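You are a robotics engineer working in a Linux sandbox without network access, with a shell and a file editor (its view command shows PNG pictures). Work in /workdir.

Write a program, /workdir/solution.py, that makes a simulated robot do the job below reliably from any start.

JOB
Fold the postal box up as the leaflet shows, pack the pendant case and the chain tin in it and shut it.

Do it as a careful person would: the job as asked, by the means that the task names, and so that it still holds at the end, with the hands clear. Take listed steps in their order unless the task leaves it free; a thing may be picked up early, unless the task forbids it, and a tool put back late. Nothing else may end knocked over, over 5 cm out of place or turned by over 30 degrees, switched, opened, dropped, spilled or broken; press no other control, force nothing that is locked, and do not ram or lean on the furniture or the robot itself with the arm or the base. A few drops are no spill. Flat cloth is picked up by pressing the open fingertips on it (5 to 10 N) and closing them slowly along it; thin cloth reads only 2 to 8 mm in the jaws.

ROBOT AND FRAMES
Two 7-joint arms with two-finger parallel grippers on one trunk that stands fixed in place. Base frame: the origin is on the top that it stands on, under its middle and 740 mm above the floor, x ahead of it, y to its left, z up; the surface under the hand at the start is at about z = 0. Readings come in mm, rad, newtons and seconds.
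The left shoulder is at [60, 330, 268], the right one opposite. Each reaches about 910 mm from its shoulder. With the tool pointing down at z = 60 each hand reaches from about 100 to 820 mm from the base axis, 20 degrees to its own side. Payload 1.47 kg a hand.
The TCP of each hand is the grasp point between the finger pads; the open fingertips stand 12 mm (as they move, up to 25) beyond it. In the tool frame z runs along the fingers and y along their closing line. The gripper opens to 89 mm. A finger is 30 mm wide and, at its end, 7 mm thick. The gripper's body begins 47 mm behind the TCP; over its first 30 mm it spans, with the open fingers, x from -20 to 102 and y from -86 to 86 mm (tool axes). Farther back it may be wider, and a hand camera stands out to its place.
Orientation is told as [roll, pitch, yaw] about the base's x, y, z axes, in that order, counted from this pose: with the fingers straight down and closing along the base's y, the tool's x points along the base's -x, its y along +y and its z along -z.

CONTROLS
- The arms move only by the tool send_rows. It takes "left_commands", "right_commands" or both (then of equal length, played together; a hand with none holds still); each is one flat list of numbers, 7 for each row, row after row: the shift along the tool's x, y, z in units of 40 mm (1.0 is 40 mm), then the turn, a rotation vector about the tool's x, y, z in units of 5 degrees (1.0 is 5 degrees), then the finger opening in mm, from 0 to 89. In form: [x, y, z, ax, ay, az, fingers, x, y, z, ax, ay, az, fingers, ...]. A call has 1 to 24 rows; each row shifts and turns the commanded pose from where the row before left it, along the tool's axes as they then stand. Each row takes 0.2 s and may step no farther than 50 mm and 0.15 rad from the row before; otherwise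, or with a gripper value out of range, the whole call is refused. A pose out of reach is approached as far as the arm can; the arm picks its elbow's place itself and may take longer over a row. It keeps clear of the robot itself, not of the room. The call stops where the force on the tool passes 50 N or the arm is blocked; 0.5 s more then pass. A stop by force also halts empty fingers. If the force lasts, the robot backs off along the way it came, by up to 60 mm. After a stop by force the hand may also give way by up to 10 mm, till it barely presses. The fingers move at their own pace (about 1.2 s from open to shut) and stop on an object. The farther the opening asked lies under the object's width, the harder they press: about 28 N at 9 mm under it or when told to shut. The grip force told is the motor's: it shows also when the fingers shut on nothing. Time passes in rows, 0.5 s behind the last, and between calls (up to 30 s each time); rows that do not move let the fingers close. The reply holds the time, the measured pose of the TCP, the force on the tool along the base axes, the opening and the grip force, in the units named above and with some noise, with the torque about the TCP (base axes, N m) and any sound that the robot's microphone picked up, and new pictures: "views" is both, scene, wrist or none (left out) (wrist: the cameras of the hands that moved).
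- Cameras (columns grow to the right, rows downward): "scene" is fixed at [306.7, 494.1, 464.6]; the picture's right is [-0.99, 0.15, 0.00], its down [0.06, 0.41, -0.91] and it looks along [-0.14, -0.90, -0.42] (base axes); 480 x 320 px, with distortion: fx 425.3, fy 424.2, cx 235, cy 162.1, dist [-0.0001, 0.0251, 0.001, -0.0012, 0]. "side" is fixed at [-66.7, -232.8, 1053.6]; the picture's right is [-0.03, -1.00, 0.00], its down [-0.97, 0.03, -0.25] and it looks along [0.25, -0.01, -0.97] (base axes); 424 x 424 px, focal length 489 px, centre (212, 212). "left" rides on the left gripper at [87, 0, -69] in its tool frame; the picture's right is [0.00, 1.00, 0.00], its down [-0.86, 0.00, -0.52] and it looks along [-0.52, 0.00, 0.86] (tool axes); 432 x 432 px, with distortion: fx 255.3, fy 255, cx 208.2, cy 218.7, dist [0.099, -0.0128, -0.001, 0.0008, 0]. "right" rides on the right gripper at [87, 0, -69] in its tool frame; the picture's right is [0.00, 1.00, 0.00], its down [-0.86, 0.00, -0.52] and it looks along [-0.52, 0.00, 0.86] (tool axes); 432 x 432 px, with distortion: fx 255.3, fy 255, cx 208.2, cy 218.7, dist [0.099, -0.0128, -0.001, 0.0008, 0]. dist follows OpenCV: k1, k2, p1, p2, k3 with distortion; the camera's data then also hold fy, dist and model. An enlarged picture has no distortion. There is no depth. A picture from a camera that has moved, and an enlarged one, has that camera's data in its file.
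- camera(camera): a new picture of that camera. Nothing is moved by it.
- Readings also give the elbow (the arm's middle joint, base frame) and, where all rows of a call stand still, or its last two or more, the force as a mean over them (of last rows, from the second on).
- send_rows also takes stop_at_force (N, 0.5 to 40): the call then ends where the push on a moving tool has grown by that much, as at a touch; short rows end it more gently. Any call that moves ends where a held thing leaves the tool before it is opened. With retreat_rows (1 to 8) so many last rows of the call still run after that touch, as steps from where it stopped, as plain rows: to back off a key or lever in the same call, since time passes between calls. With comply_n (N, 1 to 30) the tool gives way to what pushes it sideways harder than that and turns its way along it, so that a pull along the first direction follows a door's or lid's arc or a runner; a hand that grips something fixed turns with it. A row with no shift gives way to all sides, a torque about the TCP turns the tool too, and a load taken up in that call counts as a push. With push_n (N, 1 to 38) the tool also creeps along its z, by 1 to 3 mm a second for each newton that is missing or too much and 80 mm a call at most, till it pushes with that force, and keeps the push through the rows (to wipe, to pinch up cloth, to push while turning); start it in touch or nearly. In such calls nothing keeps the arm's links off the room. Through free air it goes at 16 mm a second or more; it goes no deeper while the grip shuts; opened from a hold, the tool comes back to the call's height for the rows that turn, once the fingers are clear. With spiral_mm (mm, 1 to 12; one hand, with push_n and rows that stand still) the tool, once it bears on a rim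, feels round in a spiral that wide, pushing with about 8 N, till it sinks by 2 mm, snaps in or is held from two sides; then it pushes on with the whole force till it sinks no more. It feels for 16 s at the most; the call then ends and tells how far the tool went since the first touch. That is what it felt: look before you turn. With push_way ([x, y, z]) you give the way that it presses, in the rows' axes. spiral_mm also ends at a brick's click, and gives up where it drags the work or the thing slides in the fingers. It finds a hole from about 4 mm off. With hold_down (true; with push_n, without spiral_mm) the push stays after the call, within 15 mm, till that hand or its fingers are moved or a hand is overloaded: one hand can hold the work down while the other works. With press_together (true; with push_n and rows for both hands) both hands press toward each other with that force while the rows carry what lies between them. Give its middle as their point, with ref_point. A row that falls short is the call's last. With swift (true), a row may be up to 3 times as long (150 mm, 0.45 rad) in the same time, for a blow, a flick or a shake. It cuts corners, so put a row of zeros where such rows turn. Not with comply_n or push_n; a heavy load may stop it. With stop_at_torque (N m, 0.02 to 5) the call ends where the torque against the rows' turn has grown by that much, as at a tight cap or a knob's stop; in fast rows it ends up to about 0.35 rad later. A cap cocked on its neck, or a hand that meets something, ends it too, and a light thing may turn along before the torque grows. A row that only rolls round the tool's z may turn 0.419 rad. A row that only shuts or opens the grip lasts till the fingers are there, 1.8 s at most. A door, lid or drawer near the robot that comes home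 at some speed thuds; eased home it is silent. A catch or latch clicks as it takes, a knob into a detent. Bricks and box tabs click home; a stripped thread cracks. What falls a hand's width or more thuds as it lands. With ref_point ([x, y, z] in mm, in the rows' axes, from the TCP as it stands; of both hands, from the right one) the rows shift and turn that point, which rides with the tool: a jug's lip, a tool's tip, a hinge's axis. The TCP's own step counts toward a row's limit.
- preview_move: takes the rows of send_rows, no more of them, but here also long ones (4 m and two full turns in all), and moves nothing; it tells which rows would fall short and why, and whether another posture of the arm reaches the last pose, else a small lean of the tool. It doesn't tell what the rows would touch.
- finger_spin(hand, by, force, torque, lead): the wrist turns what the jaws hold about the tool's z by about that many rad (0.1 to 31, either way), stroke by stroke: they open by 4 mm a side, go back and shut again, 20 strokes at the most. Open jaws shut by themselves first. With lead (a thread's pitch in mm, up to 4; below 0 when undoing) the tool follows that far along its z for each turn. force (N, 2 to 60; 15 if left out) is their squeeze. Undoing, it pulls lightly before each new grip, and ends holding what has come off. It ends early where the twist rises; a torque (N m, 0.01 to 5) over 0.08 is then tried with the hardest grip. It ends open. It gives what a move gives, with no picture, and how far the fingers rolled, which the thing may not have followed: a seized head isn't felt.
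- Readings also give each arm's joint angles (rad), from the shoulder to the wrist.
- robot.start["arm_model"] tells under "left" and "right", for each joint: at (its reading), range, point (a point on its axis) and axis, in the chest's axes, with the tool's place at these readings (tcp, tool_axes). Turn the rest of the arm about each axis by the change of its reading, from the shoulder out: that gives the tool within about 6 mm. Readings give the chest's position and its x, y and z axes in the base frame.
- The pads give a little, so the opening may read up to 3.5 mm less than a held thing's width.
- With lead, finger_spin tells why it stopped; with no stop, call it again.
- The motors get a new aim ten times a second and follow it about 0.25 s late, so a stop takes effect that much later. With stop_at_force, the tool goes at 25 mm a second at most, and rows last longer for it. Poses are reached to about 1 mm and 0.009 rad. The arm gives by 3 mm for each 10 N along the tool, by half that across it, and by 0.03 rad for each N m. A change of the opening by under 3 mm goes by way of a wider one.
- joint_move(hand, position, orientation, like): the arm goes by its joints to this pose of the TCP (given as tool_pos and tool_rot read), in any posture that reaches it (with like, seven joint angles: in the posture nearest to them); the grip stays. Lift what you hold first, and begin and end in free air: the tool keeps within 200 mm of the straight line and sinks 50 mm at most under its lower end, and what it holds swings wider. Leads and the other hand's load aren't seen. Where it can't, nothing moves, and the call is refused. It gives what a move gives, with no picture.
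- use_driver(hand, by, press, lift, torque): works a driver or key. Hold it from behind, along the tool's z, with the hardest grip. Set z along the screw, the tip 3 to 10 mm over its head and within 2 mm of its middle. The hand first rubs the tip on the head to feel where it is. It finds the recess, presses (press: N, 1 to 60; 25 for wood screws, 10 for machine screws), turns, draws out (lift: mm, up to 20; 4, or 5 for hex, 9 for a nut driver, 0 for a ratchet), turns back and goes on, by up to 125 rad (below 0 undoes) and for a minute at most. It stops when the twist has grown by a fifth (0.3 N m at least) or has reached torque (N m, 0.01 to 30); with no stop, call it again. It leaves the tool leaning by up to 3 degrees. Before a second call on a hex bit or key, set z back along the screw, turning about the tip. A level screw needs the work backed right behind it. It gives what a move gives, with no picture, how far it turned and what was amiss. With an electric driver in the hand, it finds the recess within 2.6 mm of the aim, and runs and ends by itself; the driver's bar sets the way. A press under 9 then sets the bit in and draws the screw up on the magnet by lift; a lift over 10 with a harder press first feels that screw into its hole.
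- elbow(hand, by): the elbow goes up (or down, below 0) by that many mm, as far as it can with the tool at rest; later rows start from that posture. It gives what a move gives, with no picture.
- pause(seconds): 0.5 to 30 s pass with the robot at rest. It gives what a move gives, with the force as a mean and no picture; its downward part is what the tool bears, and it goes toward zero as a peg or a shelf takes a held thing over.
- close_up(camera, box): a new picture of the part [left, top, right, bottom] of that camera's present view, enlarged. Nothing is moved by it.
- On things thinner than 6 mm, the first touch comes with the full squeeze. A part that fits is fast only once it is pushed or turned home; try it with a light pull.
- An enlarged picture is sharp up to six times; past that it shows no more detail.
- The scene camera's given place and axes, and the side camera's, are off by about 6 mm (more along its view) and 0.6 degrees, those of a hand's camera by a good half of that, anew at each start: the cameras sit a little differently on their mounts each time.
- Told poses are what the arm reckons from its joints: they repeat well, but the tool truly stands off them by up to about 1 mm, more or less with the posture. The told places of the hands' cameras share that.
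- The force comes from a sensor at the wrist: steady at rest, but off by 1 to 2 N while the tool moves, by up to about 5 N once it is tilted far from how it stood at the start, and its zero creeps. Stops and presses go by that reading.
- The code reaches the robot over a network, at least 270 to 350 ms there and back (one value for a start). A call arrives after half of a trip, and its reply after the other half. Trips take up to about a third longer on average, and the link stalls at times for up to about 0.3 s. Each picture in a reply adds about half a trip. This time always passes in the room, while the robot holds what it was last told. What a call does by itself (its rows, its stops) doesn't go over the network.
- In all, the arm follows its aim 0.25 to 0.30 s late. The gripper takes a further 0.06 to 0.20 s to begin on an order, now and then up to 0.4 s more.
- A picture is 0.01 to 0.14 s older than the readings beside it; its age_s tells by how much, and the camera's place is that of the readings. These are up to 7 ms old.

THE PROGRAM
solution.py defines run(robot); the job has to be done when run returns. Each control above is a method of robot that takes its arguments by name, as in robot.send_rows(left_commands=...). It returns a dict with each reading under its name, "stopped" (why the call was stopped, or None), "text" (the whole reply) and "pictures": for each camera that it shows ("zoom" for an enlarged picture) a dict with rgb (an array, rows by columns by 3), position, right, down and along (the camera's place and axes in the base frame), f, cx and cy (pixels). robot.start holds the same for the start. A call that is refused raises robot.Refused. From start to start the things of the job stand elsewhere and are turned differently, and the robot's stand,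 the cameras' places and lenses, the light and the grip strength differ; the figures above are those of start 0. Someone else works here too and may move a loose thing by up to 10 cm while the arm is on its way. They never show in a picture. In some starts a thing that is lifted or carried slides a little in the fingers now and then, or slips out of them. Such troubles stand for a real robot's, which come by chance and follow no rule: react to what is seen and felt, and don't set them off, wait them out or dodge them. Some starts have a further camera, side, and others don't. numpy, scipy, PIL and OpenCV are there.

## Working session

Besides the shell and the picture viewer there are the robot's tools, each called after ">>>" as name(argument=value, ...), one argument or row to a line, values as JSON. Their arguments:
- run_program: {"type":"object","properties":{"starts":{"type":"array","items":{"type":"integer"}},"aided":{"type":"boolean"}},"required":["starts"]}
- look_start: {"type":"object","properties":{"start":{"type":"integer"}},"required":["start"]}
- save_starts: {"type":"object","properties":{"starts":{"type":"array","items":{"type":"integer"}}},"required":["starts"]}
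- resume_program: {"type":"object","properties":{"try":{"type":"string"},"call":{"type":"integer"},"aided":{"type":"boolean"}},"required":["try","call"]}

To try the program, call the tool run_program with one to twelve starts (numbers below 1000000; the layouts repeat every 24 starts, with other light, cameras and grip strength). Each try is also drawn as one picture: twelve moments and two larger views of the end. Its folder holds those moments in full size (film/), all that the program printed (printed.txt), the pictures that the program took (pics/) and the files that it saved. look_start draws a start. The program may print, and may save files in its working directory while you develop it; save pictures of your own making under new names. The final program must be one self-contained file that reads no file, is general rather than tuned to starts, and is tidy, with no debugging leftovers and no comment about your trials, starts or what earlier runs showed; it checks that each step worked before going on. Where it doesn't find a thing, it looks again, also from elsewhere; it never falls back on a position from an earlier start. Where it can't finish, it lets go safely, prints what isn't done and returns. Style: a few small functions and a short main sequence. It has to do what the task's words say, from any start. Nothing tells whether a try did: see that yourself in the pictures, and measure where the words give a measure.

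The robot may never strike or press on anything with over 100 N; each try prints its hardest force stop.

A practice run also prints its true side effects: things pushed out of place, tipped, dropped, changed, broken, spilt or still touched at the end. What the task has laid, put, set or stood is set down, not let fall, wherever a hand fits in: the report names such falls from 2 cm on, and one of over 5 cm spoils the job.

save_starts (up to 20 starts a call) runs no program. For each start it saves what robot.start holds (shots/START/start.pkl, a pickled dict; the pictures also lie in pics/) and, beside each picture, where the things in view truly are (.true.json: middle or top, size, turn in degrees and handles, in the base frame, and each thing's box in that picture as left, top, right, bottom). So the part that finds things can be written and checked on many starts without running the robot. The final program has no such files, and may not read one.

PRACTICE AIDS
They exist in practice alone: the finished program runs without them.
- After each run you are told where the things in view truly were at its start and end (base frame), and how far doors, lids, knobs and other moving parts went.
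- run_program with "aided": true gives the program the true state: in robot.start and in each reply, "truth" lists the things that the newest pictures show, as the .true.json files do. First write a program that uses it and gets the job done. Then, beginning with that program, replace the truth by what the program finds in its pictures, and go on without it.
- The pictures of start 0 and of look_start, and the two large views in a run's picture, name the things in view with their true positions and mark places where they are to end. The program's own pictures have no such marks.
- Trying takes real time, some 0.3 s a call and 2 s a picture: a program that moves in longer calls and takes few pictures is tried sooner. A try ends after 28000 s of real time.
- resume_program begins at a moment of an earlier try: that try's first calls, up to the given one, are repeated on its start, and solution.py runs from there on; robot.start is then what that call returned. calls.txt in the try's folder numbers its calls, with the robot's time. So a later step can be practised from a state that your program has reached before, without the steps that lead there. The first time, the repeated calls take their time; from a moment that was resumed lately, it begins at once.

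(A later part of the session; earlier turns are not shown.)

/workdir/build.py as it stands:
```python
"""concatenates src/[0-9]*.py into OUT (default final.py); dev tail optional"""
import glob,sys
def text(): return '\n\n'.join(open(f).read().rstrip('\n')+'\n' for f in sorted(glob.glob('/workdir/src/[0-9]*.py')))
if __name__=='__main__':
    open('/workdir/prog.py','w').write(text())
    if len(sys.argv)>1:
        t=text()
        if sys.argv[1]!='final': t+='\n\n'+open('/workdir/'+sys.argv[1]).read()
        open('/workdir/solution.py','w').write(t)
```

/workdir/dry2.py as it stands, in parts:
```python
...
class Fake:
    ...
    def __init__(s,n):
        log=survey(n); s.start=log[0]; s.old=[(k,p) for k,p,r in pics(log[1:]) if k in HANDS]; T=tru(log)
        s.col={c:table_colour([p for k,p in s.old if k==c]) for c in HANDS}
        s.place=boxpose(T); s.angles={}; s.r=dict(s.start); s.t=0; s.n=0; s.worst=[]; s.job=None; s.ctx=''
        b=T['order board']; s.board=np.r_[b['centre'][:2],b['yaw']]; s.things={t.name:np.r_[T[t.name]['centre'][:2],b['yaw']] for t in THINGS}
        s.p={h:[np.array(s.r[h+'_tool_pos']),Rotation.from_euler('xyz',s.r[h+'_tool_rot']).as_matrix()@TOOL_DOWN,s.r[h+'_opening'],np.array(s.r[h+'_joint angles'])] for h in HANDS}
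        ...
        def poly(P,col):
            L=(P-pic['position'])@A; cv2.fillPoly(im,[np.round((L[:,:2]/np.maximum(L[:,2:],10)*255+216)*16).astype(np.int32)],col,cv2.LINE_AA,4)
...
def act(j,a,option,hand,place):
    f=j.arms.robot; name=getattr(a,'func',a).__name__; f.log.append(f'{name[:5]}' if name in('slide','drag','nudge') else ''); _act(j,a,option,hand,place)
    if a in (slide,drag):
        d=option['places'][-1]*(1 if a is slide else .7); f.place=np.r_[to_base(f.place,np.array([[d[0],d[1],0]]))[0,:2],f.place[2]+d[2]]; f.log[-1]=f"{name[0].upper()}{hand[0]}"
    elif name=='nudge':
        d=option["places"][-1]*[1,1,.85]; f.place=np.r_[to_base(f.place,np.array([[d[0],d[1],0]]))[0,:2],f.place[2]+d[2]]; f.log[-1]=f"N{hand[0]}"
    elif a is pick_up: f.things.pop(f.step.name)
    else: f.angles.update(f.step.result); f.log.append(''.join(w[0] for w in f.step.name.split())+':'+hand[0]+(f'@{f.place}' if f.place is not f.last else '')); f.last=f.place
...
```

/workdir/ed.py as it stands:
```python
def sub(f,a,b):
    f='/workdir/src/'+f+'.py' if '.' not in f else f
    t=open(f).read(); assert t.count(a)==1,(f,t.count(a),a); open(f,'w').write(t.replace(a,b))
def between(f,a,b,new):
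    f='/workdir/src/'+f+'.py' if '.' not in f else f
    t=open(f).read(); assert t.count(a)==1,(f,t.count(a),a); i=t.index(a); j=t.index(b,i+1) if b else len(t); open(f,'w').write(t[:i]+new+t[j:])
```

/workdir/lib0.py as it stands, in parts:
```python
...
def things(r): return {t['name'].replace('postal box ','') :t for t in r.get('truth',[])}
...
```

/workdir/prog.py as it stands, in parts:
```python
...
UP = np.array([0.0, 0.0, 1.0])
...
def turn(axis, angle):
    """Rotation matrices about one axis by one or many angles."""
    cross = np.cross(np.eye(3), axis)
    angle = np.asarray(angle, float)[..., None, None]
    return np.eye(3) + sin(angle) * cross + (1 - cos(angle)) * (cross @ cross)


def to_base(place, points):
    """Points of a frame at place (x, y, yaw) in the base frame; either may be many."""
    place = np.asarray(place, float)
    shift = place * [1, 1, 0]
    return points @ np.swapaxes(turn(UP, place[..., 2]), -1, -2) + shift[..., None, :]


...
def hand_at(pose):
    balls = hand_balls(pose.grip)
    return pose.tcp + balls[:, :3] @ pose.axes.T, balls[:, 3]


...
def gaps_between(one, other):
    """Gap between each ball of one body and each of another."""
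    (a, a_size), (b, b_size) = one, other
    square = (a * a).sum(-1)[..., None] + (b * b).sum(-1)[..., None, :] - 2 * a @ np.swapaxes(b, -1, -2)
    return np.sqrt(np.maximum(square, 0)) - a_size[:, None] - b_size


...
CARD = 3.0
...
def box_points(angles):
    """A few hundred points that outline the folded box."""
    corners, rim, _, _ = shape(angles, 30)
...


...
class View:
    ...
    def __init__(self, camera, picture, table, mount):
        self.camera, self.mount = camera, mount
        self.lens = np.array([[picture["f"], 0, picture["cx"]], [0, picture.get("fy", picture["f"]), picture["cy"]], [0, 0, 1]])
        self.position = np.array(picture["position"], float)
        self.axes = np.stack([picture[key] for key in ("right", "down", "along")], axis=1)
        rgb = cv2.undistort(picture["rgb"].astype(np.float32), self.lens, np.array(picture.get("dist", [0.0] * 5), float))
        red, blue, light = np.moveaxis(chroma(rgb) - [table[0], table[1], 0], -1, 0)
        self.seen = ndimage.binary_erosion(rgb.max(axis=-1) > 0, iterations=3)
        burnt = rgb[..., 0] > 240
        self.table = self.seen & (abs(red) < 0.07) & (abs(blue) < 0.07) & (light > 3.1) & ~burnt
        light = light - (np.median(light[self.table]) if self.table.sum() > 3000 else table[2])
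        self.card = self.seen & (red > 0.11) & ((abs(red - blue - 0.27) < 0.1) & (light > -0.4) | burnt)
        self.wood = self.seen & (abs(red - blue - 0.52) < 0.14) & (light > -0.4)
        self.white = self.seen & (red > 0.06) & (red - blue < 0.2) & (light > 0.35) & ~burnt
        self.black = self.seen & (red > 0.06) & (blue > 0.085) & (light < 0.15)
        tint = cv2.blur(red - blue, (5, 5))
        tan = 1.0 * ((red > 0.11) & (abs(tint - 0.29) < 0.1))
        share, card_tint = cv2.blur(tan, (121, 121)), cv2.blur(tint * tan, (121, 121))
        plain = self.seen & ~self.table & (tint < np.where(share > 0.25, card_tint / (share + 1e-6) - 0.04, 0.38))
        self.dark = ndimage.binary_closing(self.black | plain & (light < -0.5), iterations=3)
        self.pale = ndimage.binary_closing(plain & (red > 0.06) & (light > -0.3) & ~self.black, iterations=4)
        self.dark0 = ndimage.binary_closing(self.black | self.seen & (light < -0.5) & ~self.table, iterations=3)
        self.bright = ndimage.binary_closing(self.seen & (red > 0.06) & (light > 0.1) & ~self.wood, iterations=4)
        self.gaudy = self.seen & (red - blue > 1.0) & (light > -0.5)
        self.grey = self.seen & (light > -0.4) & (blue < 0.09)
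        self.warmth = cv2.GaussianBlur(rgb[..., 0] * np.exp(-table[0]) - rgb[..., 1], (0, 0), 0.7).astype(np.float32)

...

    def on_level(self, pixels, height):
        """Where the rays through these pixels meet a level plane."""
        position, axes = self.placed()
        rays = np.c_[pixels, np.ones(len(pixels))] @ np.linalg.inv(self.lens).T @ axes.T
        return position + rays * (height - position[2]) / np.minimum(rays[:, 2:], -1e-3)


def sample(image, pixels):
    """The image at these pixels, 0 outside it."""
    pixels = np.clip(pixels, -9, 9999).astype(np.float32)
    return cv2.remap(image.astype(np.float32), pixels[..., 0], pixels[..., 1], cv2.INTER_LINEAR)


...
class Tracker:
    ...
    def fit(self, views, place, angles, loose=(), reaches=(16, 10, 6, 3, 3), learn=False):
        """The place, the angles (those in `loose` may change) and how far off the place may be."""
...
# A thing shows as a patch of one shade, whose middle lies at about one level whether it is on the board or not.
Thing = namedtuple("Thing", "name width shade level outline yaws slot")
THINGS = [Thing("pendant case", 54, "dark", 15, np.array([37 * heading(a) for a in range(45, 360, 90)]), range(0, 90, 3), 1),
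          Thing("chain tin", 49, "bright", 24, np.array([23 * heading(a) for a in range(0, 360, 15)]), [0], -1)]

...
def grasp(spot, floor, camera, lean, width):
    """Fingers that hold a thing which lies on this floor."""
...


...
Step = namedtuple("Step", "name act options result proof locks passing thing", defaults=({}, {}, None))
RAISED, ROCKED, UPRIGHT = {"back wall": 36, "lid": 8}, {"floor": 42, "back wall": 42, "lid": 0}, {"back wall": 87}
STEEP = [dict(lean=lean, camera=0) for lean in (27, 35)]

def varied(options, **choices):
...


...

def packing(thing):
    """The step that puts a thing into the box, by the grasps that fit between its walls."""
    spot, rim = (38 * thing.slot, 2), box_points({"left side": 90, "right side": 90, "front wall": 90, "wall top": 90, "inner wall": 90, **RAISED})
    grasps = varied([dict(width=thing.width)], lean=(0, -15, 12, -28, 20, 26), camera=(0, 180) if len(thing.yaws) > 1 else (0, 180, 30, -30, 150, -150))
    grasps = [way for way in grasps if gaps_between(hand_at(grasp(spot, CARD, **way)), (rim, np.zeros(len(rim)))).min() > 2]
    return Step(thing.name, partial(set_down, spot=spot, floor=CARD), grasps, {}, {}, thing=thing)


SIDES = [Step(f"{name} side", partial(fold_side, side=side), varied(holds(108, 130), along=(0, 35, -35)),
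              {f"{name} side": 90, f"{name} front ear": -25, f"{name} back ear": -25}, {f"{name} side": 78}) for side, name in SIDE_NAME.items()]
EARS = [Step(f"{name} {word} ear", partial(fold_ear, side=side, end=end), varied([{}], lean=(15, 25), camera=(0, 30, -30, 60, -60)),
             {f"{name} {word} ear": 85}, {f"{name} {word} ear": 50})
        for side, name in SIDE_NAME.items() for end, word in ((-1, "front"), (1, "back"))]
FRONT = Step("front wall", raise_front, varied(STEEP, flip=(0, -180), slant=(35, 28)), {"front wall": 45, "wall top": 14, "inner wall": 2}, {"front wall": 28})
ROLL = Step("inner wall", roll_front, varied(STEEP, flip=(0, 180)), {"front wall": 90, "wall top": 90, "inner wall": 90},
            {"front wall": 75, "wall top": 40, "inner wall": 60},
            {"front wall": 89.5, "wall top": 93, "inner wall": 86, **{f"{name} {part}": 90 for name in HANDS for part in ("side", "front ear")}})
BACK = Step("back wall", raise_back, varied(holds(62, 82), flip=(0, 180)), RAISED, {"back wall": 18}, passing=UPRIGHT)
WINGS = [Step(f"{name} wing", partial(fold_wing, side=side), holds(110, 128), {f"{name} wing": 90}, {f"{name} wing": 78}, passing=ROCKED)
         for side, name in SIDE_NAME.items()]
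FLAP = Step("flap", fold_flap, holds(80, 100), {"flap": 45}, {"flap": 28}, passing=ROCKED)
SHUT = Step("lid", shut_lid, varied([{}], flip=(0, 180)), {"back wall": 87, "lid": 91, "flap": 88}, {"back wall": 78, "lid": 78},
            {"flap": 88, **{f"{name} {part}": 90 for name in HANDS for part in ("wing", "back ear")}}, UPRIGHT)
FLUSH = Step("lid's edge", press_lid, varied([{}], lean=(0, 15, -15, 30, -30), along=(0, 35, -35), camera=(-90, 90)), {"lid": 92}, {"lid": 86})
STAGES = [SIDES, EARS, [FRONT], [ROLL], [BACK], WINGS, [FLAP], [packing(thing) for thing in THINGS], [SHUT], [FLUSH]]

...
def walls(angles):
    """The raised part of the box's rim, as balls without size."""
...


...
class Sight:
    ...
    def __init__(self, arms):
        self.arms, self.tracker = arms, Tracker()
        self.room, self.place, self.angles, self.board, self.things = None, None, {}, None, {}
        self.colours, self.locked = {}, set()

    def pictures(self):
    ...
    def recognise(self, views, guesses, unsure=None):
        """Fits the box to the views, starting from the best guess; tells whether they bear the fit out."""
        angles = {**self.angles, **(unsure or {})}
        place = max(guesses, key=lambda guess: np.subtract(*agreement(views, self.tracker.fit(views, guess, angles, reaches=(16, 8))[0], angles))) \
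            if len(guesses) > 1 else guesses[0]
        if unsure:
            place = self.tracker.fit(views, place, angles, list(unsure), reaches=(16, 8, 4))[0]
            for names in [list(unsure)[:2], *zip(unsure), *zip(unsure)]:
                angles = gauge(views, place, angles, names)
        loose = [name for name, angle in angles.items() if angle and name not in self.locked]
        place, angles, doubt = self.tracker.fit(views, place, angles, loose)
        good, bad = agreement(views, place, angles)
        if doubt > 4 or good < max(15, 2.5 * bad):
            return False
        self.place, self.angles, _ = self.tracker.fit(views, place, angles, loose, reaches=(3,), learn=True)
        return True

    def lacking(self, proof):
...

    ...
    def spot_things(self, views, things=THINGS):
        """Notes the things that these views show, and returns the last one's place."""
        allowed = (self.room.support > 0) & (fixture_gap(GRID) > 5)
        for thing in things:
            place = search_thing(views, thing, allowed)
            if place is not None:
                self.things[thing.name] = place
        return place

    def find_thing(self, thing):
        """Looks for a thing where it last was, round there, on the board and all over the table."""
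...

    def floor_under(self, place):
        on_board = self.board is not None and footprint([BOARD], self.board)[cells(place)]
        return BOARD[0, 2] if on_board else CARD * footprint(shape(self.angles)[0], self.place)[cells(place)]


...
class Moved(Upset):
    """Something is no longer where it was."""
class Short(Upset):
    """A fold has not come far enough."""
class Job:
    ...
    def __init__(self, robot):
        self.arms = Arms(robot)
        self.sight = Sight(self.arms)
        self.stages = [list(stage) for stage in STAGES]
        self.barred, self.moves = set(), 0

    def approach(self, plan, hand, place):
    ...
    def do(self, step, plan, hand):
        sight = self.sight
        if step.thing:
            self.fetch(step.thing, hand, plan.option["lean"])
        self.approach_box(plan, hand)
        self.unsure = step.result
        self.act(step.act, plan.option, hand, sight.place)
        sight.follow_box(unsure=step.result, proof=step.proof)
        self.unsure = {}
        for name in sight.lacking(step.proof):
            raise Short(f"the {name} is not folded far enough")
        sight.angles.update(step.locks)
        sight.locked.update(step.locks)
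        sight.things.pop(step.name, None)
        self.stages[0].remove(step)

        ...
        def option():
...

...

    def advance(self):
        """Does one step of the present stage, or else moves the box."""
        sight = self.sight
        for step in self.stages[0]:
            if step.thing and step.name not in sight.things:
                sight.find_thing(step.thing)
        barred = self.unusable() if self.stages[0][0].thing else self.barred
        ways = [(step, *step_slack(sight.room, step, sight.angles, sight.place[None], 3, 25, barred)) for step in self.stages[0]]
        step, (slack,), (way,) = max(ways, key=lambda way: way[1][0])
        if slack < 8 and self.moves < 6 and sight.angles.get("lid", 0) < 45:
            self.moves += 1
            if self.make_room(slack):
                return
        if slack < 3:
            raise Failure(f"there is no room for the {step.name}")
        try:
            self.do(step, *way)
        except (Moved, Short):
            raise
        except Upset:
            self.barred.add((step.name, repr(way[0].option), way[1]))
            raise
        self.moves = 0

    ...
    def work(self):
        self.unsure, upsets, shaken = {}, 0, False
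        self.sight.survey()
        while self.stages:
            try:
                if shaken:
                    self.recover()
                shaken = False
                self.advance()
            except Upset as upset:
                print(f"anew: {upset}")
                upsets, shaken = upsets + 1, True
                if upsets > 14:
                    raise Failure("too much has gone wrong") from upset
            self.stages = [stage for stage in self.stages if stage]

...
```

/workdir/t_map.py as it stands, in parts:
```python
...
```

```bash
cd /workdir; cat > e1.py <<'EOF'
from ed import *
between('3_see','''        self.dark0 =''','''        self.gaudy''','')
between('3_see','''
    def on_level(''','''

def sample(''','')
sub('4_room','"bright"','"pale"')
sub('4_room','level outline yaws slot")','level outline yaws")')
sub('4_room','range(0, 90, 3), 1),','range(0, 90, 3)),')
sub('4_room','[0], -1)]','[0])]')
between('5_steps','def packing(thing):','\n\nSIDES =','''def packing(thing, across):
    """The step that puts a thing into the box, by the grasps that fit between its walls."""
    rim = box_points({"left side": 90, "right side": 90, **ROLL.result, **RAISED})
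    cameras = (0, 180) if len(thing.yaws) > 1 else (0, 180, 30, -30, 150, -150)
    grasps = varied([dict(spot=(across, 2), floor=CARD, width=thing.width)], lean=LEANS, camera=cameras)
    grasps = [way for way in grasps if gaps_between(hand_at(grasp(**way)), (rim, np.zeros(len(rim)))).min() > 2]
    return Step(thing.name, set_down, grasps, {}, {}, thing=thing)
''')
sub('5_steps','''STEEP = [''','''LEANS = (0, -15, 12, -28, 20, 26)
STEEP = [''')
sub('5_steps','''STAGES = [SIDES, EARS, [FRONT], [ROLL], [BACK], WINGS, [FLAP], [packing(thing) for thing in THINGS], [SHUT], [FLUSH]]''',
'''PACKING = [packing(thing, across) for thing, across in zip(THINGS, (38, -38))]
STAGES = [SIDES, EARS, [FRONT], [ROLL], [BACK], WINGS, [FLAP], PACKING, [SHUT], [FLUSH]]''')
sub('9_job','lean=(0, -15, 12, -28, 20, 26)','lean=LEANS')
sub('9_job','''        self.colours, self.locked = {}, set()
''','''        self.colours, self.locked, self.latest = {}, set(), []
''')
sub('9_job','''        self.place, self.angles, _ = self.tracker.fit(views, place, angles, loose, reaches=(3,), learn=True)
''','''        self.place, self.angles, _ = self.tracker.fit(views, place, angles, loose, reaches=(3,), learn=True)
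        self.latest = views
''')
sub('9_job','''    def floor_under(self, place):''','''    def in_box(self, thing):
        """Where a thing lies in the frame of the box, or None if it lies outside."""
        spot = ((self.things[thing.name] - self.place) @ turn(UP, self.place[2]))[:2]
        return spot if (abs(spot) < [70, 55]).all() else None

    def check_packed(self, thing):
        self.things[thing.name] = self.place
        if self.spot_things(self.latest, [thing]) is None or self.in_box(thing) is None:
            self.find_thing(thing)
        if self.in_box(thing) is None:
            raise Moved(f"the {thing.name} is not in the box")

    def floor_under(self, place):''')
sub('9_job','''        self.barred, self.moves = set(), 0
''','''        self.barred, self.moves, self.unsure, self.put_back = set(), 0, {}, None
''')
sub('9_job','''        self.unsure, upsets, shaken = {}, 0, False
''','''        upsets, shaken = 0, False
''')
sub('9_job','''        for name in sight.lacking(step.proof):
            raise Short(f"the {name} is not folded far enough")
''','''        if sight.lacking(step.proof):
            raise Short(f"the {sight.lacking(step.proof)[0]} is not folded far enough")
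        if step.thing:
            sight.check_packed(step.thing)
''')
sub('9_job','''    def advance(self):
        """Does one step of the present stage, or else moves the box."""
        sight = self.sight
        for step in self.stages[0]:
            if step.thing and step.name not in sight.things:
                sight.find_thing(step.thing)
''','''    def leave_inside(self, step):
        """Counts a thing that has slipped into the box as packed; the other one gets the free half."""
        across = self.sight.in_box(step.thing)[0]
        free = np.copysign(np.clip(62 - abs(across), 38, 48), -across)
        self.stages[0] = [packing(other.thing, free) for other in self.stages[0] if other is not step]
        del self.sight.things[step.name]

    def advance(self):
        """Does one step of the present stage, or else moves the box."""
        sight = self.sight
        for step in (step for step in self.stages[0] if step.thing):
            if step.name not in sight.things:
                sight.find_thing(step.thing)
            if sight.in_box(step.thing) is not None and step.name in self.lifted:
                return self.leave_inside(step)
''')
EOF
python3 e1.py; grep -n "slot\|on_level\|bright" src/*.py dry2.py tail.py
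```

```text
dry2.py:55:            if t.name in s.things: poly(to_base(s.things[t.name],t.outline*1.06+UP*t.level),colour(.14,.12,-.4) if t.slot>0 else colour(.16,.03,.8))
```

```bash
cd /workdir; cat > e1.py <<'EOF'
from ed import *
sub('9_job',' is not None and step.name in self.lifted:',' is not None:')
sub('dry2.py',"if t.slot>0 else colour(.16,.03,.8))","if t.width>50 else colour(.16,.03,.8))\n            if t.name in s.packed: poly(to_base(s.place,t.outline*1.06+UP*t.level+[*s.packed[t.name],0]),colour(.14,.12,-.4) if t.width>50 else colour(.16,.03,.8))")
sub('dry2.py',"s.angles={}; s.r=","s.angles={}; s.packed={}; s.r=")
sub('dry2.py',"    elif a is pick_up:","    elif a is set_down: f.packed[f.step.name]=option['spot']\n    elif a is pick_up:")
EOF
python3 e1.py; python3 build.py; python3 build.py tail.py
OMP_NUM_THREADS=1 OPENBLAS_NUM_THREADS=1 timeout 560 python3 dry2.py 1 3 14 17
```

```text
1: cpu 85 sim 844 calls 456 Dr Dr Sr Sl Sl Sr Sr
   tight {('room', 'jm'): (2, 'left back ear')}
3: cpu 82 sim 785 calls 427 Sr Sl Sl Sl Sl
14: cpu 82 sim 801 calls 422 Sr Sr Sr Sr
17: cpu 78 sim 795 calls 417 Sl Sl Sl Sl
```

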